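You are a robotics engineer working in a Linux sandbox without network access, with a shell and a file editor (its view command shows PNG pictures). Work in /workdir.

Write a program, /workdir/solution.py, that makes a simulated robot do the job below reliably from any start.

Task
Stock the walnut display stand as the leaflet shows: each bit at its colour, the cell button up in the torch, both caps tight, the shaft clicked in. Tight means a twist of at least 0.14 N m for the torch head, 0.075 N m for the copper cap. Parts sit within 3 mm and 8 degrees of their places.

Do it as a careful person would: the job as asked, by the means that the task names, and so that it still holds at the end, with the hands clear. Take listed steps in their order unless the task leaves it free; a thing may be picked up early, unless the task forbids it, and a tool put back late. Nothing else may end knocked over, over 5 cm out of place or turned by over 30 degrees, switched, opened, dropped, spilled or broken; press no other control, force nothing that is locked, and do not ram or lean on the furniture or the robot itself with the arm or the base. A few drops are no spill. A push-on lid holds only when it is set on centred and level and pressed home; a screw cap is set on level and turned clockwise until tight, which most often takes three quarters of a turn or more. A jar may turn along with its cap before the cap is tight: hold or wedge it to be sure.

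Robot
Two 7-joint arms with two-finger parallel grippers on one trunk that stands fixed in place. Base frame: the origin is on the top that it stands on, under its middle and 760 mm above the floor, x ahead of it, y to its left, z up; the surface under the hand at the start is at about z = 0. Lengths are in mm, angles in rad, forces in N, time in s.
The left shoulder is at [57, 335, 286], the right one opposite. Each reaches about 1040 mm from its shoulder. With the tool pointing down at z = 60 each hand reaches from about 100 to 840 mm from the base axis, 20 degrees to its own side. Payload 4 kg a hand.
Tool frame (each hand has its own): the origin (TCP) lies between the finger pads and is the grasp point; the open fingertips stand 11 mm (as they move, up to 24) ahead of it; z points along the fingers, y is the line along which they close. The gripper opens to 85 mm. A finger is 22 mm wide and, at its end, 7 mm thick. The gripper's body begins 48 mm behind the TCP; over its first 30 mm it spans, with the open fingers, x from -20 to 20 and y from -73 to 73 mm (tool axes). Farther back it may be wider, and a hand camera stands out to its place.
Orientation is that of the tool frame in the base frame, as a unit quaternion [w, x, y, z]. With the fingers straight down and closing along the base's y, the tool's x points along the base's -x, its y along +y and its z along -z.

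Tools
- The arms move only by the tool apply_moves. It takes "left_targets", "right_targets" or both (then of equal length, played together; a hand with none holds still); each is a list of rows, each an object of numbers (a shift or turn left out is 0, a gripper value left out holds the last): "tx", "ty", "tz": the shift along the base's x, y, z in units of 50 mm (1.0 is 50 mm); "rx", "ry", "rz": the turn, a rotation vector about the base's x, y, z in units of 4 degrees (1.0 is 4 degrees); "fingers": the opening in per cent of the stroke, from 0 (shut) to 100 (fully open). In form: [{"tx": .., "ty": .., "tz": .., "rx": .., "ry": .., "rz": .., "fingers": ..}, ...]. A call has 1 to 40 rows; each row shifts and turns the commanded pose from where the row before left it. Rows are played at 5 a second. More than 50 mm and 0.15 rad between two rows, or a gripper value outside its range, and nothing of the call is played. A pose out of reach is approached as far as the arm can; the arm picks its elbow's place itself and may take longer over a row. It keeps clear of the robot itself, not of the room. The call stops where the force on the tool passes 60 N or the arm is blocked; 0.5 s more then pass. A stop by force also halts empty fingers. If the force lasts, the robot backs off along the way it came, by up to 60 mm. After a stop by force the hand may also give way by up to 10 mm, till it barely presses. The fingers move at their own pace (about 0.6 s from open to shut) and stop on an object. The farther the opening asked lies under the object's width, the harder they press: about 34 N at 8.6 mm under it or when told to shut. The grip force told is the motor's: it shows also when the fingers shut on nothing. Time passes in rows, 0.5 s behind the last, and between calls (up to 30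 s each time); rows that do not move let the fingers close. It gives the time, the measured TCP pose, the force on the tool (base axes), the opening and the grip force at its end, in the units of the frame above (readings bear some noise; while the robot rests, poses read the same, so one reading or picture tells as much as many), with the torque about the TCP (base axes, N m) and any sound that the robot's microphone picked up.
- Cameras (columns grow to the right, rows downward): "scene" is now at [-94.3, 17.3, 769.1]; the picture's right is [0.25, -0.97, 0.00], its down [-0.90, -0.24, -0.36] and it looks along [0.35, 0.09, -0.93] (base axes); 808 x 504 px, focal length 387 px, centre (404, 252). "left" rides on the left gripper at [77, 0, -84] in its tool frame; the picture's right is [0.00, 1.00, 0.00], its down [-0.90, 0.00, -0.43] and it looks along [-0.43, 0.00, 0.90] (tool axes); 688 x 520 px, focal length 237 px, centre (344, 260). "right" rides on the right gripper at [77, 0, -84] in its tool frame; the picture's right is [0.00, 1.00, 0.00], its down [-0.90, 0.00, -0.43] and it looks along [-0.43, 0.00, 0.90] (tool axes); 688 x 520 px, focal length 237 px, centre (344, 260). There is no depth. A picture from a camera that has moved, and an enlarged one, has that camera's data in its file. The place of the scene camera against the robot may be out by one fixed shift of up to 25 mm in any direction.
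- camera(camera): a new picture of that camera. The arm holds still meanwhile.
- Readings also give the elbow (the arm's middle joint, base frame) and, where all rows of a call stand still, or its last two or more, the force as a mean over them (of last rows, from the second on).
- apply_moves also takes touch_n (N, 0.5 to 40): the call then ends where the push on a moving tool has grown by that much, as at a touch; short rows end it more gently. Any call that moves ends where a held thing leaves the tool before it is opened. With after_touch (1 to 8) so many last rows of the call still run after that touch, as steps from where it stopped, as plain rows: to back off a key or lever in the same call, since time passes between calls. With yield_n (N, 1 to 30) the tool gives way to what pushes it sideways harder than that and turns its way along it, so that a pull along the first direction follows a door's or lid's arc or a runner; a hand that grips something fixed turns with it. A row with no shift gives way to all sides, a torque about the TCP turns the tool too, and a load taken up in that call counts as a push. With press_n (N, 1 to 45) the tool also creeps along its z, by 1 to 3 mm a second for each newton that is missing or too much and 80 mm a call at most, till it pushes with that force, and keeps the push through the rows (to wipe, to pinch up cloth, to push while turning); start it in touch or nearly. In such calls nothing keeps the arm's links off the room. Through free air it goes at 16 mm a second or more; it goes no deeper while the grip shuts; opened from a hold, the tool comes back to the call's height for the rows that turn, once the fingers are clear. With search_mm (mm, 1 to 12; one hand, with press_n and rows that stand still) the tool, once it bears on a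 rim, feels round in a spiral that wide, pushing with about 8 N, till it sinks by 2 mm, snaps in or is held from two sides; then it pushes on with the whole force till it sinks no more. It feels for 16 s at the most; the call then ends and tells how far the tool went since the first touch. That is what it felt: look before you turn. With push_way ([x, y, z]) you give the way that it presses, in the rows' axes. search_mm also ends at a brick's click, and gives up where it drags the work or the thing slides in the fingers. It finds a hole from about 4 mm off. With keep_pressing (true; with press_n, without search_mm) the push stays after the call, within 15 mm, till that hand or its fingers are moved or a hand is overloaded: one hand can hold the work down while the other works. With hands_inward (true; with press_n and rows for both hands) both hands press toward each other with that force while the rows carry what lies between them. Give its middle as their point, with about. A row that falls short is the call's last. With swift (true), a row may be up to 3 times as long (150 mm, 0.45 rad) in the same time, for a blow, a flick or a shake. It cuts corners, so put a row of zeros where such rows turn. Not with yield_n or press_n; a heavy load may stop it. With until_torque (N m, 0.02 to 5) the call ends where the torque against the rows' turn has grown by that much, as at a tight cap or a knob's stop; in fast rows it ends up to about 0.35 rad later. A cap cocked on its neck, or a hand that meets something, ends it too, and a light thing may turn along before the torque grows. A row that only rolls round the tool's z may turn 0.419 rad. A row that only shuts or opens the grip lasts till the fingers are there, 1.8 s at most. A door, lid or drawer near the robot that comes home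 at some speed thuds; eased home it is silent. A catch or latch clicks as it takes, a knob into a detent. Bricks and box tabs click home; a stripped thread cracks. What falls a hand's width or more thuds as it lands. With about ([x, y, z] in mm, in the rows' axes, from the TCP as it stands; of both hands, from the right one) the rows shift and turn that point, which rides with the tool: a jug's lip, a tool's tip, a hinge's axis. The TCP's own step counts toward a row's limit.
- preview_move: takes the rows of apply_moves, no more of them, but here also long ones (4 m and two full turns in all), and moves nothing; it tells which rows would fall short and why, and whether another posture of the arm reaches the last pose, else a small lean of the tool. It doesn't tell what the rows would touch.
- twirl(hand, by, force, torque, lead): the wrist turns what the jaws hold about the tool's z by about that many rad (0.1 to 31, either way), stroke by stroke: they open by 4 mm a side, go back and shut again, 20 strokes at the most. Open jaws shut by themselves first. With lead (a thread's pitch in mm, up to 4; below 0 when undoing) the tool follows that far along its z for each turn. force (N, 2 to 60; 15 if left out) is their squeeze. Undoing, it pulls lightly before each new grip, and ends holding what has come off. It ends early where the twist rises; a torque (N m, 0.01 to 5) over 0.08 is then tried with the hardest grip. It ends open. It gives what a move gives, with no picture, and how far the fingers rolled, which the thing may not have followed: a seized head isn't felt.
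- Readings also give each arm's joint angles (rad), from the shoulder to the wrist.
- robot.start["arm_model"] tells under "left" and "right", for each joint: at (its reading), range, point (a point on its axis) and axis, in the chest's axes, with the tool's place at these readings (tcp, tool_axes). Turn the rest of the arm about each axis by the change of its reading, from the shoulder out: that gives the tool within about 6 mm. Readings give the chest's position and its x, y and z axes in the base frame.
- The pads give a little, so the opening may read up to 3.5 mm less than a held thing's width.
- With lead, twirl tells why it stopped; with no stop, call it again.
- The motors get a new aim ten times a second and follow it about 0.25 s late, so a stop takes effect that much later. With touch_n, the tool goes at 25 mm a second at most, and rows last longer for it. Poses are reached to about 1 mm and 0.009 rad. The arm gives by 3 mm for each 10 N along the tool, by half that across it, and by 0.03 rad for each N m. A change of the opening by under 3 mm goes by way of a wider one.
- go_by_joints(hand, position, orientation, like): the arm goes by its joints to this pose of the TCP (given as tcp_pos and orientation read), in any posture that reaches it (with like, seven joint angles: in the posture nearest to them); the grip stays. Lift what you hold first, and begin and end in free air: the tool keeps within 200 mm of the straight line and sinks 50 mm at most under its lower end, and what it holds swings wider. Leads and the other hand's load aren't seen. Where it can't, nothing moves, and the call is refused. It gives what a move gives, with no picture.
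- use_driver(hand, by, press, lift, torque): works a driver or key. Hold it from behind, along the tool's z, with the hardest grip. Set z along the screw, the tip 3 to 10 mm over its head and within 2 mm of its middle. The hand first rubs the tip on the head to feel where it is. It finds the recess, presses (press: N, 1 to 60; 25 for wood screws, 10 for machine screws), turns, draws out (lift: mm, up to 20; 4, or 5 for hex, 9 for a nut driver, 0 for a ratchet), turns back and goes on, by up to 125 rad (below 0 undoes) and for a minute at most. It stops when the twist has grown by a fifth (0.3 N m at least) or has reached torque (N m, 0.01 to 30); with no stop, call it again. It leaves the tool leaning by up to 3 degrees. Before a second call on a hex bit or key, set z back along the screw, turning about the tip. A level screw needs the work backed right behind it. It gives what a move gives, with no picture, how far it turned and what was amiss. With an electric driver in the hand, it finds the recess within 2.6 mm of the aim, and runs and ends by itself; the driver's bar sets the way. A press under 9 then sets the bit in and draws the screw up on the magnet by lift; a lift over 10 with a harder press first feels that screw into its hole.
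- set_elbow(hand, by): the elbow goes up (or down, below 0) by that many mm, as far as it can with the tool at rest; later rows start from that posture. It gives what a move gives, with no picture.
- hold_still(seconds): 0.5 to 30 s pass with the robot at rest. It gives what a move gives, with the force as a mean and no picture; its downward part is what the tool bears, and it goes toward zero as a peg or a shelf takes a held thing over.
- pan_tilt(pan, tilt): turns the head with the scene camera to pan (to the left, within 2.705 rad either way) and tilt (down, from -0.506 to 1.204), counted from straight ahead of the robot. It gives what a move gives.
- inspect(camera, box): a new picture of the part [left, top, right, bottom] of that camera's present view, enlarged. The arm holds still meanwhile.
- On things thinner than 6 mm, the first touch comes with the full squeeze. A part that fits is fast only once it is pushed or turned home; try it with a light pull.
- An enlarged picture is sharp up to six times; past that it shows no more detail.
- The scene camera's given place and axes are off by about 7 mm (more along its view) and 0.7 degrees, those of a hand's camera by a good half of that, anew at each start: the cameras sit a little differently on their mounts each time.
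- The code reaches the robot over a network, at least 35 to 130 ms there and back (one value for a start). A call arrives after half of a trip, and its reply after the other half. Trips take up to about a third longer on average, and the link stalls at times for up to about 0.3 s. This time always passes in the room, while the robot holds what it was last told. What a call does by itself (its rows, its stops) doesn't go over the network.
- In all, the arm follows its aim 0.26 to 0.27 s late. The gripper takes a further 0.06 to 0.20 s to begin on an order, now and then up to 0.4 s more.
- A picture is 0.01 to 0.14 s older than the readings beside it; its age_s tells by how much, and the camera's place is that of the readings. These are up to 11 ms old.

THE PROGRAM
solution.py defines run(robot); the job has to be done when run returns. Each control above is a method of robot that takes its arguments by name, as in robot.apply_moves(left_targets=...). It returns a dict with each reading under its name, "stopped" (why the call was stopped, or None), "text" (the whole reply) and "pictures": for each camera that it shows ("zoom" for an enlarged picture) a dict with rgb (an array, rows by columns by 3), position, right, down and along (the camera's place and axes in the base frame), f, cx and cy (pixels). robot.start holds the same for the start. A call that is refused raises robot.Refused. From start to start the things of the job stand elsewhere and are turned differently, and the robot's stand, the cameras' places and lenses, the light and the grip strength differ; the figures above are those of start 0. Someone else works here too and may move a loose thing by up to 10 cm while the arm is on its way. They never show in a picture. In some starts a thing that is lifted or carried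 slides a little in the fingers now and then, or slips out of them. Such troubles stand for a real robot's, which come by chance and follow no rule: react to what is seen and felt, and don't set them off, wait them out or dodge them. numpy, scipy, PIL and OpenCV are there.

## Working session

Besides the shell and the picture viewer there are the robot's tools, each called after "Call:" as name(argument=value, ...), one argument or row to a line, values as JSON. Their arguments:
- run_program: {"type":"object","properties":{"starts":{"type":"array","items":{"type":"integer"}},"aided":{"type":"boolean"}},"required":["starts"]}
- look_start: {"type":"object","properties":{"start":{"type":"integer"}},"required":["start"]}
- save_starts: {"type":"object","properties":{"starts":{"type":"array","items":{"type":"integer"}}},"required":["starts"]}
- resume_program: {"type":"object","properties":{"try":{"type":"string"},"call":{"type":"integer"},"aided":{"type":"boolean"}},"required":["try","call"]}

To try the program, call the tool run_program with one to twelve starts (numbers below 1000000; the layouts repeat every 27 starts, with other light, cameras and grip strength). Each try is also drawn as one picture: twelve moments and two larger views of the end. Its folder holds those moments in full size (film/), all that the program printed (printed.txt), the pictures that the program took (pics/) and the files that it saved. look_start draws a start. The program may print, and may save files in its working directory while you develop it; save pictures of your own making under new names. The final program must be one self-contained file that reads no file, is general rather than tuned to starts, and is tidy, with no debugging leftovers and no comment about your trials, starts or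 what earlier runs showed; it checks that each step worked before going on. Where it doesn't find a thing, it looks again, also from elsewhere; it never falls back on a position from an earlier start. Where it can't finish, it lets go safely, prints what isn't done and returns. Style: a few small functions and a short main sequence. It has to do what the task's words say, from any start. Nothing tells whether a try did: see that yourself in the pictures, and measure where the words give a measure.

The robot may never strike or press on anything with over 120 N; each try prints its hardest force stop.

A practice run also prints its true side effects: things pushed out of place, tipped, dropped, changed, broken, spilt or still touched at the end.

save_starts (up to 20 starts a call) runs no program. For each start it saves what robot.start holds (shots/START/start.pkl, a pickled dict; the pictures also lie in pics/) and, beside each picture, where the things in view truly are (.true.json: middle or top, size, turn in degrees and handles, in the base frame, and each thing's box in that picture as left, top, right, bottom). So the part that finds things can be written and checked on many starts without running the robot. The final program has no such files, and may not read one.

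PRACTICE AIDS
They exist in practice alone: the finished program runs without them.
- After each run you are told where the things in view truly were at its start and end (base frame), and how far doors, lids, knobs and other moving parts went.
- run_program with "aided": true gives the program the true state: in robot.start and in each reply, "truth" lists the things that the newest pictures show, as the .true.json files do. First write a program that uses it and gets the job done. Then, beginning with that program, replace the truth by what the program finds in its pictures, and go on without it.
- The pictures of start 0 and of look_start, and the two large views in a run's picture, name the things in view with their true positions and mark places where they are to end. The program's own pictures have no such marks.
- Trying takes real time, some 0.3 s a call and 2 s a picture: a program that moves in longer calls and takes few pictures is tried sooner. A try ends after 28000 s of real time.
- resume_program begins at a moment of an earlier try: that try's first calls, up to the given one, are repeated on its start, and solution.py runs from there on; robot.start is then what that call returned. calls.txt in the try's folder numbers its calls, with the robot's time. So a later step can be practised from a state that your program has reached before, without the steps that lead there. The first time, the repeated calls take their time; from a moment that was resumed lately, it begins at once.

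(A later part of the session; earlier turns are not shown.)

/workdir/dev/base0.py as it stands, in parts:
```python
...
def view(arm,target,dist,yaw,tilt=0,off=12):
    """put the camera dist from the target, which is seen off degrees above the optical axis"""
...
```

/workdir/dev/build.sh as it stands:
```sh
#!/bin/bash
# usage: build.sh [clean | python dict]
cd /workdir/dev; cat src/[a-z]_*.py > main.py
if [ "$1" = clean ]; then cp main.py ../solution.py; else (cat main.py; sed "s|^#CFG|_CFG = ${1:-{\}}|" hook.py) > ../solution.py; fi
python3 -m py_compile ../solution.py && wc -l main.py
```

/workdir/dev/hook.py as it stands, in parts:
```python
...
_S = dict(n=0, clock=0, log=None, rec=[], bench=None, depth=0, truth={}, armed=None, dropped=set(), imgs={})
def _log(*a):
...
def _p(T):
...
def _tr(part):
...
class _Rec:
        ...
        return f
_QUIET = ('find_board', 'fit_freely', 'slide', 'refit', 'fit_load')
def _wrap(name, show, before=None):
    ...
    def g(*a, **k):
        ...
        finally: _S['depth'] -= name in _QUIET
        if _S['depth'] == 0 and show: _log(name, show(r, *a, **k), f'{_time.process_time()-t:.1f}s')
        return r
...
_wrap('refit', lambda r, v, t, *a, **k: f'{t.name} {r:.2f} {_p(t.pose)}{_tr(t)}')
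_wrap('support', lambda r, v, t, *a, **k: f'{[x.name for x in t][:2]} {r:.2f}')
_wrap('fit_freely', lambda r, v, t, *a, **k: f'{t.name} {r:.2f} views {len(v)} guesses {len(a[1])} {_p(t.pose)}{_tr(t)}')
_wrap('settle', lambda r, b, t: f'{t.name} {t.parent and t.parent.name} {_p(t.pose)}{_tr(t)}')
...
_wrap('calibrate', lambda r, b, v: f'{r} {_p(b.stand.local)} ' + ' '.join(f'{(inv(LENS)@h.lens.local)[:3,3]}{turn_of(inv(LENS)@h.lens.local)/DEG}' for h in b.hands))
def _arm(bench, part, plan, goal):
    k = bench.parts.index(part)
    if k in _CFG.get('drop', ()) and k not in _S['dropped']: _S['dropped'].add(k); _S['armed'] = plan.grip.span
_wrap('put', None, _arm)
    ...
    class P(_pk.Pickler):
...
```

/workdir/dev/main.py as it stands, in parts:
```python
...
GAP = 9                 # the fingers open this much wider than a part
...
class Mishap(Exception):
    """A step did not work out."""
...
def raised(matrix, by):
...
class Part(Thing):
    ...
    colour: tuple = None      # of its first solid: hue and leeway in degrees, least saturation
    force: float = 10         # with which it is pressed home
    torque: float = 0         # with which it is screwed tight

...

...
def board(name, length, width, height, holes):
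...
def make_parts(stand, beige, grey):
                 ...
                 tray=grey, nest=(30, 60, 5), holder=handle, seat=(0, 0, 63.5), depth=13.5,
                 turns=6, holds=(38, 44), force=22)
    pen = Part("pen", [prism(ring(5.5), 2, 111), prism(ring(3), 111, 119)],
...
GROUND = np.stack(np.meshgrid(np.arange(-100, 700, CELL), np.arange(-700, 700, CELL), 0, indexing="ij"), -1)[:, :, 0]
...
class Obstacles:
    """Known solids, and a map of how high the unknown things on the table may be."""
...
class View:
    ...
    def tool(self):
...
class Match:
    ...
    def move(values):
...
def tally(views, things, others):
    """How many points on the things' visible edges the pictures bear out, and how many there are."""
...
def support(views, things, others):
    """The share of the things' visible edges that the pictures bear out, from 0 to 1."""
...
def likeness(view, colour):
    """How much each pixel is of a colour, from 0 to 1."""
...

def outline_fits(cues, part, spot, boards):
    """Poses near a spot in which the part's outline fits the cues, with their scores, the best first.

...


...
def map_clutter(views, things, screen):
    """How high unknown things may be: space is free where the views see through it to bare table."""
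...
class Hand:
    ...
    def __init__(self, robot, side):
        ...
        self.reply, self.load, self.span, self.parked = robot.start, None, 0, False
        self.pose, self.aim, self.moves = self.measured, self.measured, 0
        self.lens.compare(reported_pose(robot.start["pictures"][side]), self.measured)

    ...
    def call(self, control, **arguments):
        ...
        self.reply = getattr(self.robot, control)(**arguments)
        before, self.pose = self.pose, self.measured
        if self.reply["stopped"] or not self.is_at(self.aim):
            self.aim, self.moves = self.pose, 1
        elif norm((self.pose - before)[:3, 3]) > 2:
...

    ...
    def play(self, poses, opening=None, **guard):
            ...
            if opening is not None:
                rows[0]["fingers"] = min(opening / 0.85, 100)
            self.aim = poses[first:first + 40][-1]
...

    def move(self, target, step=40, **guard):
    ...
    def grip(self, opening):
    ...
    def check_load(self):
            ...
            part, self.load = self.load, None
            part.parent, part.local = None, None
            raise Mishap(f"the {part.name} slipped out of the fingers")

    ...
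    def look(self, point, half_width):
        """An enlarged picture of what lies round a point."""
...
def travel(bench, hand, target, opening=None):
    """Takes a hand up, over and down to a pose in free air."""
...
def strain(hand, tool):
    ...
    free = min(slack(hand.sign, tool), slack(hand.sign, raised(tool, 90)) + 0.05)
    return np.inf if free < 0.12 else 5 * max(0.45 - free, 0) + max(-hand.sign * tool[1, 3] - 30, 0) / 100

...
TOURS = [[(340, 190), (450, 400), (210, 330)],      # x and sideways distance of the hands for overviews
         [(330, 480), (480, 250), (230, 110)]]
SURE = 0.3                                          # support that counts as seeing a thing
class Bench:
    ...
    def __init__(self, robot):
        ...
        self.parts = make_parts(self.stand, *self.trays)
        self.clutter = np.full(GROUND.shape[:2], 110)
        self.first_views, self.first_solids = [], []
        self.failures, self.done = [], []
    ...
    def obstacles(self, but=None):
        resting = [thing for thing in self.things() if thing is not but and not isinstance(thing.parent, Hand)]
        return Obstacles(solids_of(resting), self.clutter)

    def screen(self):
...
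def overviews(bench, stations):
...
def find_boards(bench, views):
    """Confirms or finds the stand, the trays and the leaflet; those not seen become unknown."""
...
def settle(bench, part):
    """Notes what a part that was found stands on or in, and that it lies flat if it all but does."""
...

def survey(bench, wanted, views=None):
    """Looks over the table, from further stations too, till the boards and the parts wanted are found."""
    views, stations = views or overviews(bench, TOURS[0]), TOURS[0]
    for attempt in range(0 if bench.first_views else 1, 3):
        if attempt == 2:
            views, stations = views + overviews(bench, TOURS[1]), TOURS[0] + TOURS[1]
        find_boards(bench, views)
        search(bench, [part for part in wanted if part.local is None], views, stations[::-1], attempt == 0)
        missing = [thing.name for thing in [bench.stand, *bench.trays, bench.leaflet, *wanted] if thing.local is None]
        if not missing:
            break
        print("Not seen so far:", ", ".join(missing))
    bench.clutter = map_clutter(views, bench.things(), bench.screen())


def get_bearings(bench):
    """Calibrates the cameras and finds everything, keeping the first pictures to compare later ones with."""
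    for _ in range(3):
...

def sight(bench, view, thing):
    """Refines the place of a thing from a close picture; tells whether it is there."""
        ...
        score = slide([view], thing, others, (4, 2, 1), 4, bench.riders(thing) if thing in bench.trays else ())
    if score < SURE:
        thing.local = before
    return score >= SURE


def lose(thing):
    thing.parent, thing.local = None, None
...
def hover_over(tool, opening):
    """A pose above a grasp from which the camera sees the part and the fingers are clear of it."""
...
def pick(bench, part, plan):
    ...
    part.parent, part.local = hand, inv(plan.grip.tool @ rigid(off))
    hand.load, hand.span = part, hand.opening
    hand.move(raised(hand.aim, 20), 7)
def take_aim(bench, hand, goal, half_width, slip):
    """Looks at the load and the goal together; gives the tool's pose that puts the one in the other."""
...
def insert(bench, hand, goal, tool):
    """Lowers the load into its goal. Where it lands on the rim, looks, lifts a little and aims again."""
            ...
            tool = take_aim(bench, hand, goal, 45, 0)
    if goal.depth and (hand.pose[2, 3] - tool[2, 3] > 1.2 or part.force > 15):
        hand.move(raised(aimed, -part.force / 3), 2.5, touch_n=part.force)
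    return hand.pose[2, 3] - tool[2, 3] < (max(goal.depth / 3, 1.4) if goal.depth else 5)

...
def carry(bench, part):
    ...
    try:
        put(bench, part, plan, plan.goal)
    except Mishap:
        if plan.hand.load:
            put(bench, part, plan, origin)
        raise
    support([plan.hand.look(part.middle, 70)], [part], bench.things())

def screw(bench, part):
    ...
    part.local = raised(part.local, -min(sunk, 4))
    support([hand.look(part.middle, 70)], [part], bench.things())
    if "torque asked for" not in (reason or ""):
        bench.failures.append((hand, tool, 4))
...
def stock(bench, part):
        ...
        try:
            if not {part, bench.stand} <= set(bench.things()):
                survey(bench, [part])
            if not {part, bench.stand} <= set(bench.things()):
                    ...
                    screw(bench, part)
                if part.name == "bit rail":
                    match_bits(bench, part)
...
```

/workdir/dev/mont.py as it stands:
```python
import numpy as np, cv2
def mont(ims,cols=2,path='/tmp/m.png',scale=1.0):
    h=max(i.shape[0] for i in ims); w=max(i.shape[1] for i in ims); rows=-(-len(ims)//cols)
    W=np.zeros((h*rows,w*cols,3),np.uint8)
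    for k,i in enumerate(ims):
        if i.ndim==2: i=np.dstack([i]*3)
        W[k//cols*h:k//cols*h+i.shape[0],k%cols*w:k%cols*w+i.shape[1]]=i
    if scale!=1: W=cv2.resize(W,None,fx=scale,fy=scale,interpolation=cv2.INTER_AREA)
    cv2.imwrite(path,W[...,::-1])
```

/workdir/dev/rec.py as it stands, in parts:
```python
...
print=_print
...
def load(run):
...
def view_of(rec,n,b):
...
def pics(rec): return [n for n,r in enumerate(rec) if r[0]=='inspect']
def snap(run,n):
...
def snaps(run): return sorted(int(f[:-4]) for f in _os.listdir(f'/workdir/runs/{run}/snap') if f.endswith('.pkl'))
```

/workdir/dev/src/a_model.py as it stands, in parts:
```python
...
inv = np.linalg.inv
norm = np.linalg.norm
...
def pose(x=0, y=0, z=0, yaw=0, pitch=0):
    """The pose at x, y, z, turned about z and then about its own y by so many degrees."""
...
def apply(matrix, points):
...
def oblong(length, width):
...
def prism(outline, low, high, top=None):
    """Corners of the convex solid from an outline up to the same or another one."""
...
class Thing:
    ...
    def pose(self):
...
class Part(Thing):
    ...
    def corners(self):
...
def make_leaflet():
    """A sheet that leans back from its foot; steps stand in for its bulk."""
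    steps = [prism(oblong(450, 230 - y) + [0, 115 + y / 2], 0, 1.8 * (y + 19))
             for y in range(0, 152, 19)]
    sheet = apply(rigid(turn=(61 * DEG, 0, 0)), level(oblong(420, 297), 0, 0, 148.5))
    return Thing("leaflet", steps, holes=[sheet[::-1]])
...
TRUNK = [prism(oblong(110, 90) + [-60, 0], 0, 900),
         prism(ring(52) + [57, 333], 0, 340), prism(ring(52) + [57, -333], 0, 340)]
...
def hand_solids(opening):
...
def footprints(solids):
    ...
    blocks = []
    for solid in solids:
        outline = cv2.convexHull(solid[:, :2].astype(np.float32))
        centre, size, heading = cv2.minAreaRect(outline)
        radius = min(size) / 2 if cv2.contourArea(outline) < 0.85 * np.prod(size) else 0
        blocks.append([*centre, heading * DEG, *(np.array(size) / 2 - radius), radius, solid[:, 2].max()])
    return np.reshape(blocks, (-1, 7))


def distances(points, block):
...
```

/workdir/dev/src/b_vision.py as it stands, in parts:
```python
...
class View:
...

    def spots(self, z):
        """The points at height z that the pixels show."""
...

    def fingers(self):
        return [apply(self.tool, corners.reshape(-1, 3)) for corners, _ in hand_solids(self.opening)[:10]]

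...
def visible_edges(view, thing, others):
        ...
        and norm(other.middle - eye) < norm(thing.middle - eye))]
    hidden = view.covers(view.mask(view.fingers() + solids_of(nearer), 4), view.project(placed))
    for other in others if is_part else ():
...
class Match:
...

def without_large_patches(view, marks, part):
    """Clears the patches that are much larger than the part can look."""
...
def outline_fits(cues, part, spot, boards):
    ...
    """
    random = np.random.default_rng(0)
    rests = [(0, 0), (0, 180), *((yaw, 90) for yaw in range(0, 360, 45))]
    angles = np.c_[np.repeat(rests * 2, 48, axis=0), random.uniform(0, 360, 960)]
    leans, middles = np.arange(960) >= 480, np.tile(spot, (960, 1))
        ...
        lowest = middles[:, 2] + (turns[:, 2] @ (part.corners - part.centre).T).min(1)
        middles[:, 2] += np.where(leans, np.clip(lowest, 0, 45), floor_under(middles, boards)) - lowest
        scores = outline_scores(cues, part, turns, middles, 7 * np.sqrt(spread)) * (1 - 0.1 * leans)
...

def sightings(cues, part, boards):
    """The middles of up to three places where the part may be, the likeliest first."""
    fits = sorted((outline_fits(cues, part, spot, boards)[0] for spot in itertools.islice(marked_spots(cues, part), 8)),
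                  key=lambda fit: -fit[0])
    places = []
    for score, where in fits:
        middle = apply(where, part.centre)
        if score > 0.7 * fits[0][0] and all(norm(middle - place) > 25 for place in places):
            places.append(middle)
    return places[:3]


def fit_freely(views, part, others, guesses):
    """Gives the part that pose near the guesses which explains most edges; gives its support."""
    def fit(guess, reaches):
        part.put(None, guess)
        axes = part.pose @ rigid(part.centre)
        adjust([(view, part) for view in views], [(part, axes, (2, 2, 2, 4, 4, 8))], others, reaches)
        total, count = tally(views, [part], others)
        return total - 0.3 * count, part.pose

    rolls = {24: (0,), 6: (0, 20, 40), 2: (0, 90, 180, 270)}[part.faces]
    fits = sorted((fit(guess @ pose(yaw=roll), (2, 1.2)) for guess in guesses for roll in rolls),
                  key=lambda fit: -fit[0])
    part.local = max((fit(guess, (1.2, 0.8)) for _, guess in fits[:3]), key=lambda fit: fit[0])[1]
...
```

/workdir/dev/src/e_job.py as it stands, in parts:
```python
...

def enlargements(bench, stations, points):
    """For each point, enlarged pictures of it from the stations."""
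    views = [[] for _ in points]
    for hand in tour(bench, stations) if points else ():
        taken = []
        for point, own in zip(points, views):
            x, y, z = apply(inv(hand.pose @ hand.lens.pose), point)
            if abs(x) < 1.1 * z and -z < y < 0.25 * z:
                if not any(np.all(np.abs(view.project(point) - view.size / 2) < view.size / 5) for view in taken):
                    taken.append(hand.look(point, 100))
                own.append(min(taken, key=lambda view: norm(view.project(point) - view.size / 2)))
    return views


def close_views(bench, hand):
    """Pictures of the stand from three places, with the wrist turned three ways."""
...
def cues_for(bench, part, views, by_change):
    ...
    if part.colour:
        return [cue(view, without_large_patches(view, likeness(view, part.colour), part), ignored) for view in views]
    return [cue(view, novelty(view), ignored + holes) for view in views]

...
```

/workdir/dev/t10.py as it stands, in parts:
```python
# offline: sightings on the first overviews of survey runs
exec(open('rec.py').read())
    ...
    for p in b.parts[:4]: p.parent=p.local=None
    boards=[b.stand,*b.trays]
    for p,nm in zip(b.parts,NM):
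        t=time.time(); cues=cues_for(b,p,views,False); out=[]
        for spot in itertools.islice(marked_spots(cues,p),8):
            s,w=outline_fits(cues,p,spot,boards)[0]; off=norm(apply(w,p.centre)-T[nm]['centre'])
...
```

View /tmp/m.png

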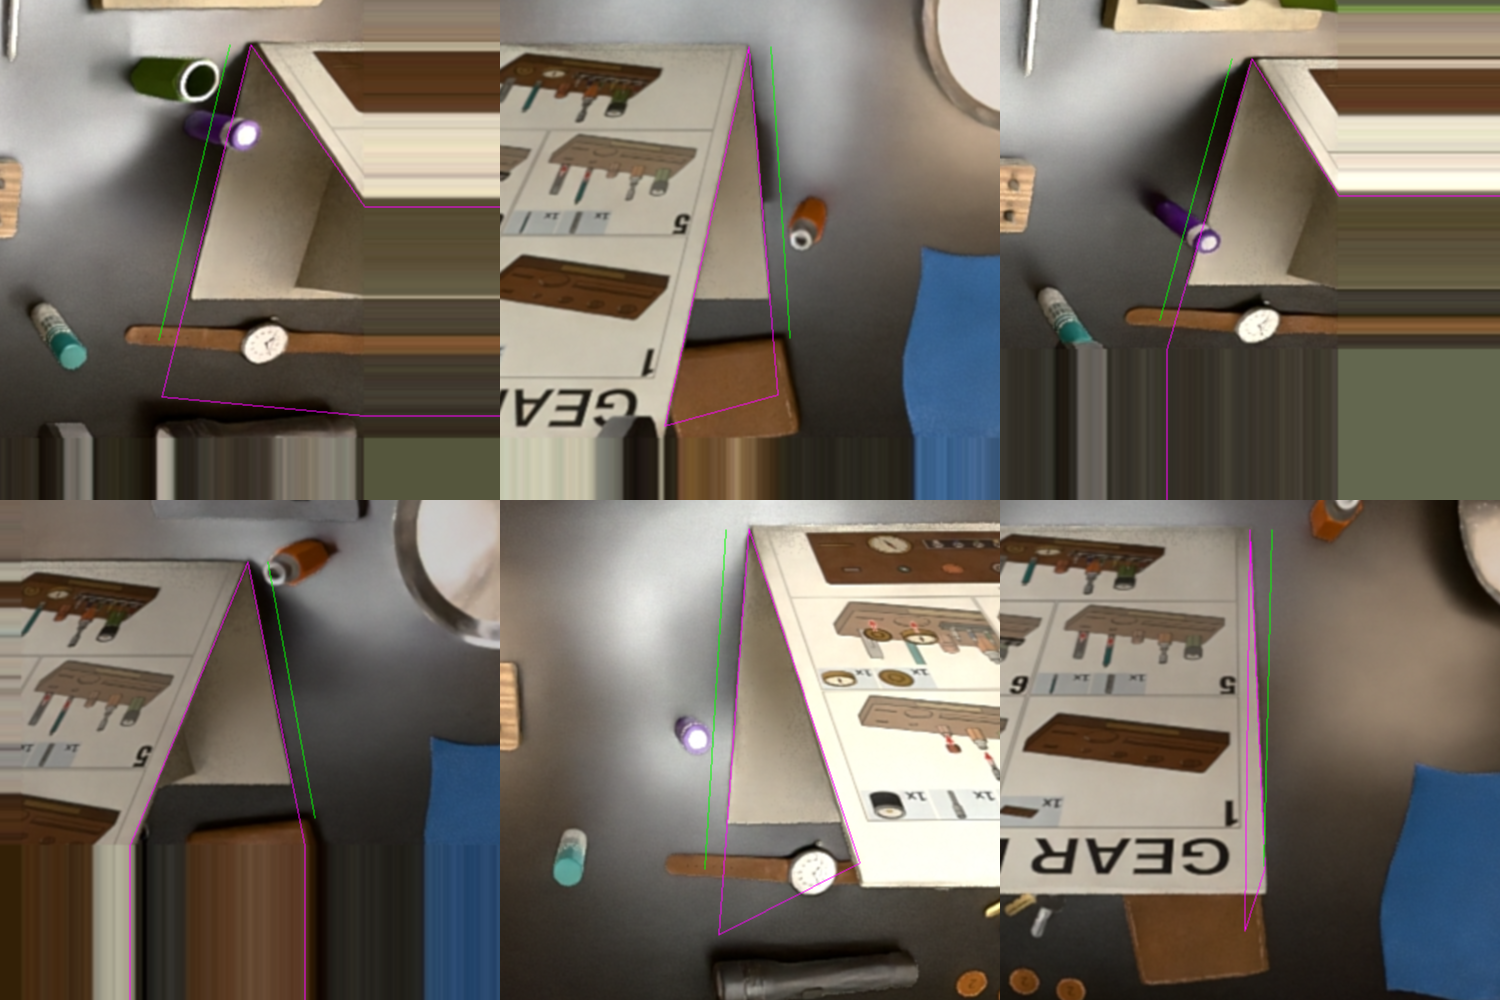

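```bash
cd /workdir/dev; cat > ed.py <<'E'
def sub(f,a,b,n=1):
    p='/workdir/dev/src/'+next(x for x in __import__('os').listdir('/workdir/dev/src') if x.startswith(f)); s=open(p).read()
    assert s.count(a)>=1,(f,a); assert n==0 or s.count(a)==n,(f,a,s.count(a)); open(p,'w').write(s.replace(a,b))
def func(f,name,new):
    """replace the top-level def/class `name` (with its decorators) by new"""
    import re
    p='/workdir/dev/src/'+next(x for x in __import__('os').listdir('/workdir/dev/src') if x.startswith(f)); s=open(p).read()
    m=re.search(r'^(@.*\n)*(def|class) '+name+r'\b',s,re.M); assert m,name
    e=re.search(r'\n\n\n(?=\S)',s[m.end():]); end=m.end()+e.end() if e else len(s)
    new=new.strip('\n'); open(p,'w').write(s[:m.start()]+(new+('\n\n\n' if e else '\n') if new else '')+s[end:])
E
python3 - <<'E'
from ed import *
sub('a','prism(oblong(450, 230 - y) + [0, 115 + y / 2], 0, 1.8 * (y + 19))\n             for y in range(0, 152, 19)]','prism(oblong(425, 200 - y) + [0, 98 + y / 2], 0, 1.8 * (y + 19)) for y in range(0, 152, 19)]')
sub('a','oblong(420, 297), 0, 0, 148.5','oblong(420, 304), 0, 0, 152')
sub('b','''        for solid in solids:
            hull = cv2.convexHull(np.round(self.project(solid) * 4).astype(np.int32))
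            cv2.fillConvexPoly(mask, hull, 1, shift=2)
''','''        for solid in solids:
            depths = apply(inv(self.eye), solid)[:, 2] - 15
            near, far = np.nonzero((depths[:, None] <= 0) & (depths > 0))
            cuts = solid[near] + (solid[far] - solid[near]) * (depths[near] / (depths[near] - depths[far]))[:, None]
            if depths.max() > 0:
                pixels = self.project(np.vstack([solid[depths > 0], cuts]))
                cv2.fillConvexPoly(mask, cv2.convexHull(np.round(pixels * 4).astype(np.int32)), 1, shift=2)
''')
sub('b','''    def fingers(self):
        return [apply(self.tool, corners.reshape(-1, 3)) for corners, _ in hand_solids(self.opening)[:10]]''',
'''    def robot(self):
        """The robot's own solids that may be in view."""
        return [apply(self.tool, corners.reshape(-1, 3)) for corners, _ in hand_solids(self.opening)[:10]] + TRUNK''')
sub('b','view.fingers()','view.robot()',0)
sub('b','''    random = np.random.default_rng(0)
    rests =''','''    random = np.random.default_rng(0)
    cues = [(view, *layers) for view, *layers in cues if view.shows(spot)]
    rests =''')
sub('b','''    def spots(self, z):''','''    def shows(self, point, margin=0):
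        return np.all(np.abs(self.project(point) - self.size / 2) < self.size / 2 - margin)

    def spots(self, z):''')
sub('b','marked_spots(cues, part), 8)','marked_spots(cues, part), 12)')
sub('d','free < 0.12 else 5 * max(0.45 - free, 0)','free < 0.04 else 30 * max(0.45 - free, 0) ** 2')
sub('e','ignored) for view in views]\n    return [cue(view, novelty(view), ignored + holes)','ignored + solids_of([bench.stand]))\n                for view in views]\n    return [cue(view, novelty(view), ignored + holes)')
func('e','enlargements','''
def enlargements(bench, stations, points):
    """For each point, enlarged pictures of it from those stations that have it in plain view."""
    views = [[] for _ in points]
    for hand in tour(bench, stations) if points else ():
        taken, eye = [], hand.pose @ hand.lens.pose
        for point, own in zip(points, views):
            x, y, z = apply(inv(eye), point)
            sightline = np.linspace(point, eye[:3, 3], 50)
            if abs(x) < z and -z < y < 0.25 * z and np.all(floor_under(sightline, bench.screen() + TRUNK) < sightline[:, 2]):
                if not any(view.shows(point, 160) for view in taken):
                    taken.append(hand.look(point, 110))
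                own.append(next(view for view in reversed(taken) if view.shows(point, 160) or view is taken[0]))
    return views
''')
func('b','floor_under','''
def floor_under(points, solids):
    """The height of the table, or of the highest of the solids, at points."""
    return np.max([block[-1] * (distances(points, block)[0] == 0) for block in footprints(solids)], axis=0)
''')
E
cat > t4.py.new <<'E'
E
rm t4.py.new; sed -i 's/boards=\[b.stand,\*b.trays\]/boards=solids_of([b.stand,*b.trays])/; s/cues,p),8)/cues,p),12)/' t10.py; ./build.sh "{}"; export OMP_NUM_THREADS=1; python3 t10.py 018_start3 018_start6 018_start20 018_start21 > /tmp/o2 & python3 t4.py 6 20 21 ; wait; cat /tmp/o2
```

```text
1745 main.py
6 r0 l15 l35/55[23]>[ 230 -290]u0>l0 l15 l0 l15 l15 l0 l0 r0 r15 l42 l28 l28 l28 l15 l0 l0 59
20 r0 l28 l15 l15 l15 l28 l28 l15 l0 l42[20]>[355 475]u0>l0[13]>[505 475]u0>l15[13] r15 l42 l42 l28 l28 r0 r15 l15 35
21 r15 l15 l28[29]>[ 400 -380]u1>r55/35 r28 r28 r15 r0 r15 r15 r15 r0 l28 l28 l28 r0 r0 l0 l0 55
3 torch barrel 0 0.0 0.75*(0.8 t0) 0.70*(0.9 t0) 0.22 0.75*(0.9 t0) 0.18 0.13 0.25 0.25 0.29 0.14 0.14 0.14 9
3 driver handle 90 0.0 0.49 0.57[ 261 -436] 0.84*(0.3 t90) 0.56[ 261 -436] 0.82*(0.5 t90) 0.30 0.57[ 261 -436] 0.15 0.06 0.15 0.24 0.22 8
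3 copper capsule 0 0.0 0.87*(0.7 t0) 0.85*(0.7 t0) 0.33 0.57[362 207] 0.34 0.45 0.44 0.45 0.58[364 208] 0.58[364 208] 0.45 0.27 8
3 cell 0 0.0 0.78*(1.3 t0) 0.78*(1.3 t0) 0.14 0.10 0.11 0.14 0.15 0.27 0.17*(16.9 t113) 5
6 torch barrel 0 0.0 0.73*(0.7 t0) 0.68*(0.7 t0) 0.16 0.72*(0.6 t0) 0.17 0.17 0.18 0.24 0.25 0.16 0.17 0.17 8
6 driver handle 0 0.0 0.62[ 261 -288] 0.62[ 261 -288] 0.51*(0.9 t0) 0.39 0.41 0.44 0.44 0.29 0.23 0.12 0.63[ 261 -288] 0.13 8
6 copper capsule 90 -4.0 0.46 0.44 0.46 0.33 0.41 0.53[491 353] 0.51[491 353] 0.36 0.44 0.30 0.67*(0.9 t90) 0.67*(0.9 t90) 8
6 cell 0 0.0 0.55*(1.5 t180) 0.55*(1.6 t180) 3
20 torch barrel 0 5.0 0.59*(13.5 t0) 0.42*(5.9 t122) 0.51*(13.5 t180) 0.18 0.24 0.26 0.26 0.28 0.27 0.22 0.20 0.32 8
20 driver handle 0 5.0 0.62[ 211 -238] 0.67*(13.5 t0) 0.53[ 211 -238] 0.31 0.18 0.19 0.20 0.57[ 211 -238] 0.23 0.12 0.26 0.16 7
20 copper capsule 0 0.0 0.54[279 405] 0.64*(1.8 t0) 0.27 0.46 0.32 0.46 0.40 0.62*(1.6 t0) 0.53[ 199 -242] 0.40 0.53[280 405] 0.27 8
20 cell 0 0.0 0.75*(1.7 t180) 0.76*(1.8 t180) 0.37 4
21 torch barrel 0 5.0 0.66*(13.5 t0) 0.31*(19.9 t127) 0.57*(0.3 t7) 0.20 0.28 0.26 0.29 0.18 0.28 0.33 0.20 0.30 8
21 driver handle 0 0.0 0.71*(0.5 t0) 0.55[ 211 -338] 0.56[ 211 -338] 0.26 0.53[  90 -272] 0.20 0.18 0.53[  90 -272] 0.71*(0.6 t0) 0.19 0.37 0.27 8
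21 copper capsule 90 0.0 0.44 0.38 0.38 0.30 0.30 0.44 0.39 0.68*(0.7 t90) 0.34 0.41 0.69*(0.3 t90) 0.68*(0.5 t90) 8
21 cell 0 0.0 0.77*(1.3 t180) 0.72*(1.4 t180) 0.21 0.31 0.20 0.15 0.72*(1.4 t180) 0.14 0.21 0.31 6
```

```bash
cd /workdir/dev; python3 - <<'E'
from ed import *
func('b','without_large_patches','''
def without_long_patches(view, marks, part):
    """Clears the patches that are much longer than the part can look."""
    _, patches, stats, _ = cv2.connectedComponentsWithStats((marks > 0.3).astype(np.uint8), connectivity=4)
    too_long = np.hypot(*stats[:, 2:4].T) > 2.2 * norm(part.size) * view.focal / view.eye[2, 3]
    return marks * (1 - cv2.dilate((too_long[patches] & (patches > 0)).astype(np.uint8), None))
''')
sub('e','without_large_patches','without_long_patches')
func('b','sightings','''
def sightings(cues, part, boards):
    """The middles of up to three places where the part may be, the likeliest first."""
    spots = itertools.islice(marked_spots(cues, part), 12)
    fits = sorted((outline_fits(cues, part, spot, boards)[0] for spot in spots), key=lambda fit: -fit[0])
    places = []
    for score, where in fits:
        middle = apply(where, part.centre)
        if score > 0.7 * fits[0][0] and all(norm(middle - place) > 25 for place in places):
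            places.append(middle)
    return places[:3]


def examine(cues, views, part, spot, others):
    """Fits the part near a spot of which there are enlarged views; gives a score and the pose."""
    parts = solids_of(thing for thing in others if isinstance(thing, Part))
    boards = solids_of(thing for thing in others if thing.lines and not isinstance(thing, Part))
    fits = outline_fits(cues + [cue(view, 0, parts) for view in views], part, spot, boards)
    guesses = []
    for score, where in fits:
        if score > 0.8 * fits[0][0] and all(where[:3, 2] @ guess[:3, 2] < 0.99 for guess in guesses):
            guesses.append(where)
    return fit_freely(views, part, others, guesses[:5])
''')
E
./build.sh "{}"; cat > t11.py <<'E'
# offline: sightings + examine on recorded enlargements
exec(open('rec.py').read())
TR=pickle.load(open('truth.pkl','rb'))
NM=['torch barrel','driver handle','copper capsule','purple cell']
for run in sys.argv[1:]:
    n=int(run.split('start')[1]); T=TR[n%27]
    b=snap(run,snaps(run)[1]); rec=load(run); P=pics(rec); views=[view_of(rec,k,b) for k in P[:6]]
    Z=[k for k in P if k>snaps(run)[0] and rec[k][1]['box'][2]-rec[k][1]['box'][0]<300]
    for p in b.parts[:4]: p.parent=p.local=None
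    boards=solids_of([b.stand,*b.trays])
    for p,nm in zip(b.parts,NM):
        if T[nm]['foot_top_z'][0]==5: continue
        t=time.time(); cues=cues_for(b,p,views,False); others=b.things()
        for spot in sightings(cues,p,boards):
            close={}
            for k in Z:
                v=view_of(rec,k,b)
                if v.shows(spot,90): close[tuple(v.eye[:2,3]//40)]=v
            close=list(close.values())[:4]; off=norm(spot-T[nm]['centre'])
            if len(close)<1: print(n,p.name,spot.round(),'no views',off<25); continue
            s=examine(cues,close,p,spot,others); o=outline_scores(cues,p,p.pose[None,:3,:3],p.middle[None],1.2)[0]
            o2=outline_scores([cue(v,0,[]) for v in close],p,p.pose[None,:3,:3],p.middle[None],0.8)[0]
            print(n,p.name,'TRUE' if off<25 else '',len(close),f'sup {s:.2f} outl {o:.2f} {o2:.2f}',_p(p.pose),(p.middle-T[nm]['centre']).round(1) if off<25 else '',round(time.time()-t)); p.local=None
E
export OMP_NUM_THREADS=1; python3 t11.py 018_start3 018_start6 > /tmp/o2 & python3 t11.py 018_start20 018_start21 ; wait; cat /tmp/o2
```

```text
1757 main.pyTraceback (most recent call last):
  File "/workdir/dev/t11.py", line 14, in <module>
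    for spot in sightings(cues,p,boards):
                ~~~~~~~~~^^^^^^^^^^^^^^^
  File "<string>", line 1811, in g
TypeError: <lambda>() takes 3 positional arguments but 4 were given
Traceback (most recent call last):
  File "/workdir/dev/t11.py", line 14, in <module>
    for spot in sightings(cues,p,boards):
                ~~~~~~~~~^^^^^^^^^^^^^^^
  File "<string>", line 1811, in g
TypeError: <lambda>() takes 3 positional arguments but 4 were given
```

```bash
cd /workdir/dev; sed -i "s/^_wrap('sightings'.*/_wrap('sightings', lambda r, c, t, *a: f'{t.name} {np.round(r).astype(int).tolist()}')/" hook.py; ./build.sh "{}"; export OMP_NUM_THREADS=1; python3 t11.py 018_start3 018_start6 > /tmp/o2 & python3 t11.py 018_start20 018_start21 ; wait; cat /tmp/o2
```

```text
1757 main.py
20 copper capsule TRUE 2 sup 0.51 outl 0.53 0.30 (135.2,-231.7,-0.7 y130.8 t0.4) [ 0.2 -0.5 -1.2] 11
20 copper capsule  2 sup 0.35 outl 0.44 0.22 (186.3,-241.8,12.0 z>3 t92.5 r-106)  15
20 copper capsule [279. 405.  28.] no views False
20 cell TRUE 4 sup 0.48 outl 0.76 0.31 (387.6,-108.3,0.9 y-131.1 t0.5) [-0.2  0.9 -0.4] 7
21 driver handle TRUE 3 sup 0.55 outl 0.67 0.35 (324.7,310.4,1.1 y-44.3 t0.2) [0.6 0.3 0.6] 13
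21 driver handle  4 sup 0.31 outl 0.49 0.23 (229.9,-337.1,10.7 z>-177 t92.4 r94)  17
21 driver handle [  90. -272.   12.] no views False
21 copper capsule [ 103. -270.    9.] no views True
21 copper capsule  4 sup 0.30 outl 0.46 0.21 (184.2,-343.1,8.0 z>3 t88.8 r-118)  15
21 cell TRUE 4 sup 0.72 outl 0.70 0.23 (452.3,-195.3,0.2 y4.0 t0.2) [ 0.4 -0.1 -1.1] 10
3 torch barrel TRUE 4 sup 0.59 outl 0.73 0.37 (307.6,-58.3,0.0 y-47.3 t0.4) [ 0.6 -0.1 -0.5] 16
3 driver handle TRUE 4 sup 0.64 outl 0.80 0.37 (343.6,220.6,10.6 z>-39 t90.1 r-150) [ 1.4 -0.8 -0.5] 12
3 copper capsule TRUE 2 sup 0.52 outl 0.84 0.30 (185.2,-390.2,1.9 y121.7 t0.2) [ 0.1 -0.1  1.4] 11
3 cell TRUE 4 sup 0.64 outl 0.75 0.33 (408.1,-303.6,0.7 y-35.2 t0.3) [ 0.1 -0.4 -0.6] 9
6 torch barrel TRUE 4 sup 0.57 outl 0.69 0.33 (399.8,-178.2,1.7 y151.7 t0.1) [-0.3 -0.1  1.2] 13
6 driver handle  4 sup 0.27 outl 0.59 0.25 (223.4,-289.4,12.4 z>2 t91.7 r-156)  12
6 driver handle TRUE 4 sup 0.56 outl 0.48 0.26 (498.7,348.4,2.5 y5.8 t0.4) [ 0.5 -0.5  2. ] 15
6 driver handle  4 sup 0.26 outl 0.27 0.08 (135.0,-181.2,12.1 z>-24 t89.9 r-145)  21
6 copper capsule TRUE 4 sup 0.62 outl 0.63 0.39 (179.4,-201.5,9.6 z>156 t90.3 r-30) [ 0.1 -0.3  0.5] 14
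6 copper capsule  4 sup 0.31 outl 0.40 0.23 (222.6,-286.1,12.7 z>4 t96.4 r-146)  21
6 copper capsule  4 sup 0.27 outl 0.44 0.11 (484.3,354.4,52.9 z>-31 t165.2 r147)  26
6 cell TRUE 4 sup 0.54 outl 0.51 0.26 (432.5,-136.6,1.3 y91.7 t0.2) [-0.4  0.4  0. ] 7
```

```bash
cd /workdir/dev; grep -h -i "heard\|thud\|click\|snap" ../runs/017_start*/log.txt | sed -E 's/^\[[^]]*\] *//' | cut -c1-260 | awk '{k=$NF} c[k]++<3' | head -20; cat > a.py <<'E'
exec(open('rec.py').read())
rec=load('017_start27')
for n,(a,kw,r) in enumerate(rec):
    if 'heard' in r.get('text',''): print(n,a,{k:v for k,v in r.items() if k not in('pictures','text') and not k.startswith(('left','right'))}); break
E
python3 a.py; grep -c "heard: snap" ../runs/017_start*/log.txt | tr '\n' ' '; grep -h "twirl" ../runs/017_start*/log.txt | cut -c1-330 | sed -E 's/^\[[^]]*\] *//; s/\[[^]]*\]//g' | cut -c 50- | head -20
```

```text
l apply 8 {'touch_n': 5} [278.4, 66.5, 134.9] F [0.0, -0.2, -0.5] o 12.1 j7 1.1 heard: snap | stopped in row 8 (left hand): TOUCH
l apply 8 {'touch_n': 5} [205.5, 98.5, 138.0] F [-0.4, -0.3, 0.6] o 12.0 j7 2.1 heard: snap | stopped in row 8 (left hand): TOUCH
l apply 11  [374.3, 343.4, 144.3] F [0.3, 0.4, 0.3] o 0.1 j7 2.6 heard: thud | stopped in row 9 (left hand): the held thing left the tool
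l apply 8 {'touch_n': 5} [273.6, -27.8, 134.4] F [-0.8, 0.1, 2.6] o 12.1 j7 2.4 heard: snap
r apply 8 {'touch_n': 5} [194.0, -68.1, 136.2] F [-0.2, -0.2, 0.8] o 12.0 j7 0.1 heard: snap | stopped in row 8 (right hand): TOUCH
r apply 20  [348.7, -35.8, 331.5] F [0.5, -0.3, -0.3] o 0.0 j7 -2.0 heard: thud | stopped in row 13 (right hand): the held thing left the tool
l apply 8 {'touch_n': 5} [227.2, -196.0, 136.6] F [-0.3, 0.3, 3.9] o 12.0 j7 1.5 heard: snap
173 apply_moves {'stopped': "stopped in row 8 (left hand): the force on the tool changed by as much as was asked; the commanded pose now lies on the row's line, as far along as the tool got", 'clock': 465.7, 'chest position': [0.0, 0.2, 286.0], 'chest axes': [[1.0, 0.0, 0.0], [0.0, 1.0, 0.0], [0.0, 0.0, 1.0]], 'heard': 'snap', 'stopped in row 8 (left hand)': "the force on the tool changed by as much as was asked; the commanded pose now lies on the row's line, as far along as the tool got"}
../runs/017_start27/log.txt:1 ../runs/017_start29/log.txt:1 ../runs/017_start30/log.txt:0 ../runs/017_start31/log.txt:1 ../runs/017_start32/log.txt:1 ../runs/017_start33/log.txt:0 ../runs/017_start35/log.txt:1 ../runs/017_start37/log.txt:0 ../runs/017_start43/log.txt:0 ../runs/017_start47/log.txt:0 ../runs/017_start48/log.txt:0 ../runs/017_start49/log.txt:1 7 -3.1 fingers rolled: 17.977 | strokes: 6
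7 -0.6 fingers rolled: 0.716 | strokes: 2 | stopped: the twist at the wrist rose to the torque asked for
7 -3.0 fingers rolled: 17.453 | strokes: 6
7 -1.7 fingers rolled: 1.239 | strokes: 3 | stopped: the twist at the wrist rose to the torque asked for
7 -3.0 fingers rolled: 17.453 | strokes: 6
7 -1.7 fingers rolled: 1.239 | strokes: 3 | stopped: the twist at the wrist rose to the torque asked for
7 -2.9 fingers rolled: 17.104 | strokes: 6
7 -1.0 fingers rolled: 1.71 | strokes: 3 | stopped: the twist at the wrist rose to the torque asked for
7 -3.1 fingers rolled: 17.977 | strokes: 6
7 -0.6 fingers rolled: 0.733 | strokes: 2 | stopped: the twist at the wrist rose to the torque asked for
7 -3.0 fingers rolled: 17.802 | strokes: 6
7 -0.7 fingers rolled: 0.716 | strokes: 2 | stopped: the twist at the wrist rose to the torque asked for
7 -3.1 fingers rolled: 17.977 | strokes: 6
7 -0.5 fingers rolled: 0.716 | strokes: 2 | stopped: the twist at the wrist rose to the torque asked for
7 -3.1 fingers rolled: 17.802 | strokes: 6
7 -1.7 fingers rolled: 1.239 | strokes: 3 | stopped: the twist at the wrist rose to the torque asked for
7 -3.0 fingers rolled: 17.279 | strokes: 6
7 -1.8 fingers rolled: 1.344 | strokes: 3 | stopped: the twist at the wrist rose to the torque asked for
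7 -3.0 fingers rolled: 17.628 | strokes: 6
7 -1.7 fingers rolled: 1.239 | strokes: 3 | stopped: the twist at the wrist rose to the torque asked for
```

```bash
cd /workdir/dev; python3 - <<'E'
from ed import *
sub('c','rows[0]["fingers"] = min(opening / 0.85, 100)','rows[len(rows) // 2]["fingers"] = min(opening / 0.85, 100)')
sub('c','''        self.pose, self.aim, self.moves = self.measured, self.measured, 0
''','''        self.pose, self.aim, self.moves, self.heard = self.measured, self.measured, 0, ""
''')
sub('c','''        before, self.pose = self.pose, self.measured
''','''        before, self.pose = self.pose, self.measured
        self.heard += self.reply.get("heard") or ""
''')
sub('a','''    force: float = 10         # with which it is pressed home
''','''    clicks: bool = False      # whether it is pressed home till it clicks
''')
sub('a','force=22)','clicks=True)')
sub('b','''    """Fits the part near a spot of which there are enlarged views; gives a score and the pose."""''','''    """Fits the part near a spot of which there are enlarged views; gives how sure that is, from 0 to 1."""''')
sub('b','''    return fit_freely(views, part, others, guesses[:5])''','''    score = fit_freely(views, part, others, guesses[:5])
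    return (score + outline_scores(cues, part, part.pose[None, :3, :3], part.middle[None], 1.2)[0]) / 2''')
sub('e','''        self.clutter = np.full(GROUND.shape[:2], 110)
''','''        self.clutter = None                         # while the table is yet to be looked over
''')
sub('e','''        return Obstacles(solids_of(resting), self.clutter)
''','''        return Obstacles(solids_of(resting), np.full(GROUND.shape[:2], 125) if self.clutter is None else self.clutter)

    def lose(self, thing, news="is not where it was"):
        thing.parent = thing.local = self.clutter = None
        raise Mishap(f"the {thing.name} {news}")
''')
func('e','lose','')
sub('e',' lose(',' bench.lose(',0); sub('e','def bench.lose(','def lose(')
func('e','enlargements','''
def enlargements(bench, stations, points):
    """For each point, enlarged pictures of it from those stations that have it in plain view."""
    views = [[] for _ in points]
    for hand in tour(bench, stations) if points else ():
        taken, eye = [], hand.pose @ hand.lens.pose
        for point, own in zip(points, views):
            x, y, z = apply(inv(eye), point)
            sightline = np.linspace(point, eye[:3, 3], 50)
            is_clear = np.all(floor_under(sightline, bench.screen() + TRUNK) < sightline[:, 2])
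            if is_clear and abs(x) < z and -z < y < 0.25 * z and len(own) < 5:
                view = next((view for view in taken if view.shows(point, 160)), None) or hand.look(point, 110)
                taken.append(view)
                own.append(view)
    return views
''')
func('e','cues_for','''
def cues_for(bench, part, views, earlier):
    """Marks in the overviews what has changed since earlier ones, or else what may be the part by its looks."""
    parts = [thing for thing in bench.things() if isinstance(thing, Part)]
    ignored, cues = solids_of(parts) + bench.screen(), []
    holes = [apply(board.pose, hole) for board in bench.things() if board not in parts for hole in board.holes]
    stand = solids_of({bench.stand} & set(bench.things()))
    for view, before in itertools.zip_longest(views, earlier):
        if before:
            small = [hole for hole in holes if np.ptp(hole, axis=0).max() < 36]
            cues.append(cue(view, novelty(view, before, bench.first_solids), ignored + small))
        elif part.colour:
            cues.append(cue(view, without_long_patches(view, likeness(view, part.colour), part), ignored + stand))
        else:
            cues.append(cue(view, without_long_patches(view, novelty(view), part), ignored + holes))
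    return cues
''')
func('e','search','''
def search(bench, parts, views, earlier, stations, least):
    """Looks closely at the places where the overviews suggest each part; the clearest finds come first."""
    leads, finds, others = [], [], bench.things()
    for part in parts:
        cues = cues_for(bench, part, views, earlier)
        if not bench.first_views and part.tray in others:
            part.parent, part.local = part.tray, pose(*part.nest)
            if outline_scores(cues, part, part.pose[None, :3, :3], part.middle[None], 1.5)[0] > 0.42:
                continue
            part.parent = part.local = None
        leads += [(part, cues, spot) for spot in sightings(cues, part, others)]
    for (part, cues, spot), close in zip(leads, enlargements(bench, stations, [spot for *_, spot in leads])):
        if len(close) > 1:
            finds.append((examine(cues, close, part, spot, others), part, part.pose))
            part.local = None
    for score, part, where in sorted(finds, key=lambda find: -find[0]):
        gaps = [norm(other.middle - apply(where, part.centre)) for other in parts if other.local is not None]
        if score > least and part.local is None and min(gaps, default=99) > 18:
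            part.put(None, where)
            settle(bench, part)
''')
func('e','survey','''
def survey(bench, wanted, views=None):
    """Looks over the table, from further stations too, till the boards and the parts wanted are found."""
    bench.clutter = None
    views, stations = views or overviews(bench, TOURS[0]), TOURS[0]
    for attempt in range(0 if bench.first_views else 1, 3):
        if attempt == 2:
            views, stations = views + overviews(bench, TOURS[1]), TOURS[0] + TOURS[1]
        find_boards(bench, views)
        search(bench, [part for part in wanted if part.local is None], views,
               bench.first_views * (attempt != 1), stations[::-1], (0.4, 0.46, 0.36)[attempt])
        missing = [thing.name for thing in [bench.stand, *bench.trays, bench.leaflet, *wanted] if thing.local is None]
        if not missing:
            break
        print("Not seen so far:", ", ".join(missing))
    bench.clutter = map_clutter(views, bench.things(), bench.screen())
''')
sub('b','def outline_fits(cues, part, spot, boards):','def outline_fits(cues, part, spot, others):')
sub('b','''    random = np.random.default_rng(0)
    cues =''','''    random = np.random.default_rng(0)
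    boards = solids_of(thing for thing in others if thing.lines and not isinstance(thing, Part))
    cues =''')
sub('b','def sightings(cues, part, boards):','def sightings(cues, part, others):')
sub('b','outline_fits(cues, part, spot, boards)[0]','outline_fits(cues, part, spot, others)[0]')
sub('b','''    boards = solids_of(thing for thing in others if thing.lines and not isinstance(thing, Part))
    fits = outline_fits(cues + [cue(view, 0, parts) for view in views], part, spot, boards)''','''    fits = outline_fits(cues + [cue(view, 0, parts) for view in views], part, spot, others)''')
sub('b','for block in footprints(solids)], axis=0)','for block in footprints(solids)], 0, initial=0)')
sub('e','''        part.parent, part.local = None, None
        raise Mishap(f"the fingers missed the {part.name}")''','''        bench.lose(part, "was missed by the fingers")''')
sub('e','hand.load, hand.span = part, hand.opening','hand.load, hand.span, hand.heard = part, hand.opening, ""')
sub('e','''    if goal.depth and (hand.pose[2, 3] - tool[2, 3] > 1.2 or part.force > 15):
        hand.move(raised(aimed, -part.force / 3), 2.5, touch_n=part.force)
    return hand.pose[2, 3] - tool[2, 3] < (max(goal.depth / 3, 1.4) if goal.depth else 5)''',
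'''    if part.clicks and goal.parent is part.holder:
        hand.move(raised(aimed, -8), 2.5, touch_n=22)
        return "snap" in hand.heard or "click" in hand.heard
    if goal.depth and hand.pose[2, 3] - tool[2, 3] > 1.2:
        hand.move(raised(aimed, -3.5), 2.5, touch_n=10)
    return hand.pose[2, 3] - tool[2, 3] < (max(goal.depth / 3, 1.4) if goal.depth else 5)''')
func('e','put','''
def let_go(hand):
    """Opens the fingers and draws the hand back."""
    hand.load = None
    hand.grip(hand.span + GAP + 1)
    hand.move(hover_over(hand.aim, hand.span), 15)


def put(bench, hand, goal):
    """Carries the load to a goal, puts it in and lets go."""
    part = hand.load
    for _ in range(2):
        travel(bench, hand, raised(goal.pose @ inv(part.local), goal.depth + 20))
        if insert(bench, hand, goal, take_aim(bench, hand, goal, 100, 10)):
            part.parent, part.local = goal.parent, goal.local
            let_go(hand)
            return
        hand.move(raised(hand.aim, 10), 10)
    bench.failures.append((hand, hand.aim, 4))
    raise Mishap(f"the {part.name} does not go in")


def put_back(bench, hand, origin):
    """Returns the load to where it came from, or else lowers it till it touches something and lets go."""
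    part = hand.load
    try:
        put(bench, hand, origin)
    except Mishap:
        if hand.load:
            hand.move(raised(hand.aim, -hand.aim[2, 3]), 5, touch_n=4)
            let_go(hand)
        bench.lose(part, "could not be put back")


def confirm(bench, hand, part):
    """Looks whether a part that was let go is where it should be, if enough of it is in view."""
    view = hand.look(part.middle, 70)
    if tally([view], [part], bench.things())[1] > 40 and not sight(bench, view, part, 0):
        bench.lose(part)
''')
sub('e','''        put(bench, part, plan, plan.goal)
    except Mishap:
        if plan.hand.load:
            put(bench, part, plan, origin)
        raise
    support([plan.hand.look(part.middle, 70)], [part], bench.things())''','''        put(bench, plan.hand, plan.goal)
    except Mishap:
        if plan.hand.load:
            put_back(bench, plan.hand, origin)
        raise
    confirm(bench, plan.hand, part)''')
sub('e','def sight(bench, view, thing):','def sight(bench, view, thing, least=SURE):')
sub('e','''    if score < SURE:
        thing.local = before
    return score >= SURE''','''    if score < SURE:
        thing.local = before
    return score >= least''')
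sub('e','''    support([hand.look(part.middle, 70)], [part], bench.things())
''','''    confirm(bench, hand, part)
''')
sub('e','''            if not {part, bench.stand} <= set(bench.things()):
                survey(bench, [part])''','''            if bench.clutter is None or part not in bench.things():
                survey(bench, [part])''')
sub('e','''                if part.name == "bit rail":''','''                if part.name == "bit rail" and part.tray in bench.things():''')
s=open('hook.py').read()
s=s.replace('''def _arm(bench, part, plan, goal):
    k = bench.parts.index(part)''','''def _arm(bench, hand, goal):
    k = bench.parts.index(hand.load)''').replace("_S['armed'] = plan.grip.span","_S['armed'] = hand.span")
s=s.replace("_QUIET = ('find_board', 'fit_freely',","_wrap0 = 0\n_QUIET = ('find_board', 'examine',").replace("_wrap0 = 0\n","")
s=s.replace("_wrap('fit_freely', lambda r, v, t, *a, **k: f'{t.name} {r:.2f} views {len(v)} guesses {len(a[1])} {_p(t.pose)}{_tr(t)}')",
"_wrap('fit_freely', None)\n_wrap('examine', lambda r, c, v, t, s, o: f'{t.name} {r:.2f} sup {support(v,[t],o):.2f} views {len(v)} {_p(t.pose)}{_tr(t)}')")
s=s.replace("_wrap('support', lambda r, v, t, *a, **k: f'{[x.name for x in t][:2]} {r:.2f}')","_wrap('support', lambda r, v, t, *a, **k: f'{[x.name for x in t][:2]} {r:.2f}' if len(v) == 1 else None)")
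s=s.replace("if _S['depth'] == 0 and show: _log(name, show(r, *a, **k), f'{_time.process_time()-t:.1f}s')","if _S['depth'] == 0 and show and (m := show(r, *a, **k)): _log(name, m, f'{_time.process_time()-t:.1f}s')")
open('hook.py','w').write(s)
E
sed -i 's/boards=solids_of(\[b.stand,\*b.trays\])/boards=b.things()/' t10.py t11.py; ./build.sh "{'maxbad':14,'drop':6}"; python3 -m pyflakes main.py 2>/dev/null | head; cat > a.py <<'E'
exec(open('rec.py').read())
for run in ('018_start3','018_start6','018_start20','018_start21'):
    b=snap(run,snaps(run)[1]); rec=load(run); P=pics(rec); views=[view_of(rec,k,b) for k in P[:6]]
    o=[]
    for p in b.parts[:4]: p.parent=p.local=None
    for p in b.parts[:4]:
        cues=cues_for(b,p,views,[]); p.parent,p.local=p.tray,pose(*p.nest)
        o.append(round(outline_scores(cues,p,p.pose[None,:3,:3],p.middle[None],1.5)[0],2)); p.parent=p.local=None
    print(run,np.array(o))
E
python3 a.py
```

```text
1789 main.py
018_start3 [0.12 0.11 0.13 0.1 ]
018_start6 [0.12 0.1  0.16 0.12]
018_start20 [0.46 0.59 0.12 0.15]
018_start21 [0.55 0.1  0.14 0.18]
```

```bash
cd /workdir/dev; sed -i 's/1.5)\[0\] > 0.42/1.5)[0] > 0.32/' src/e_job.py; ./build.sh "{'maxbad':10,'drop':5}"; cp -r src bak/src019
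```

```text
1789 main.py
```

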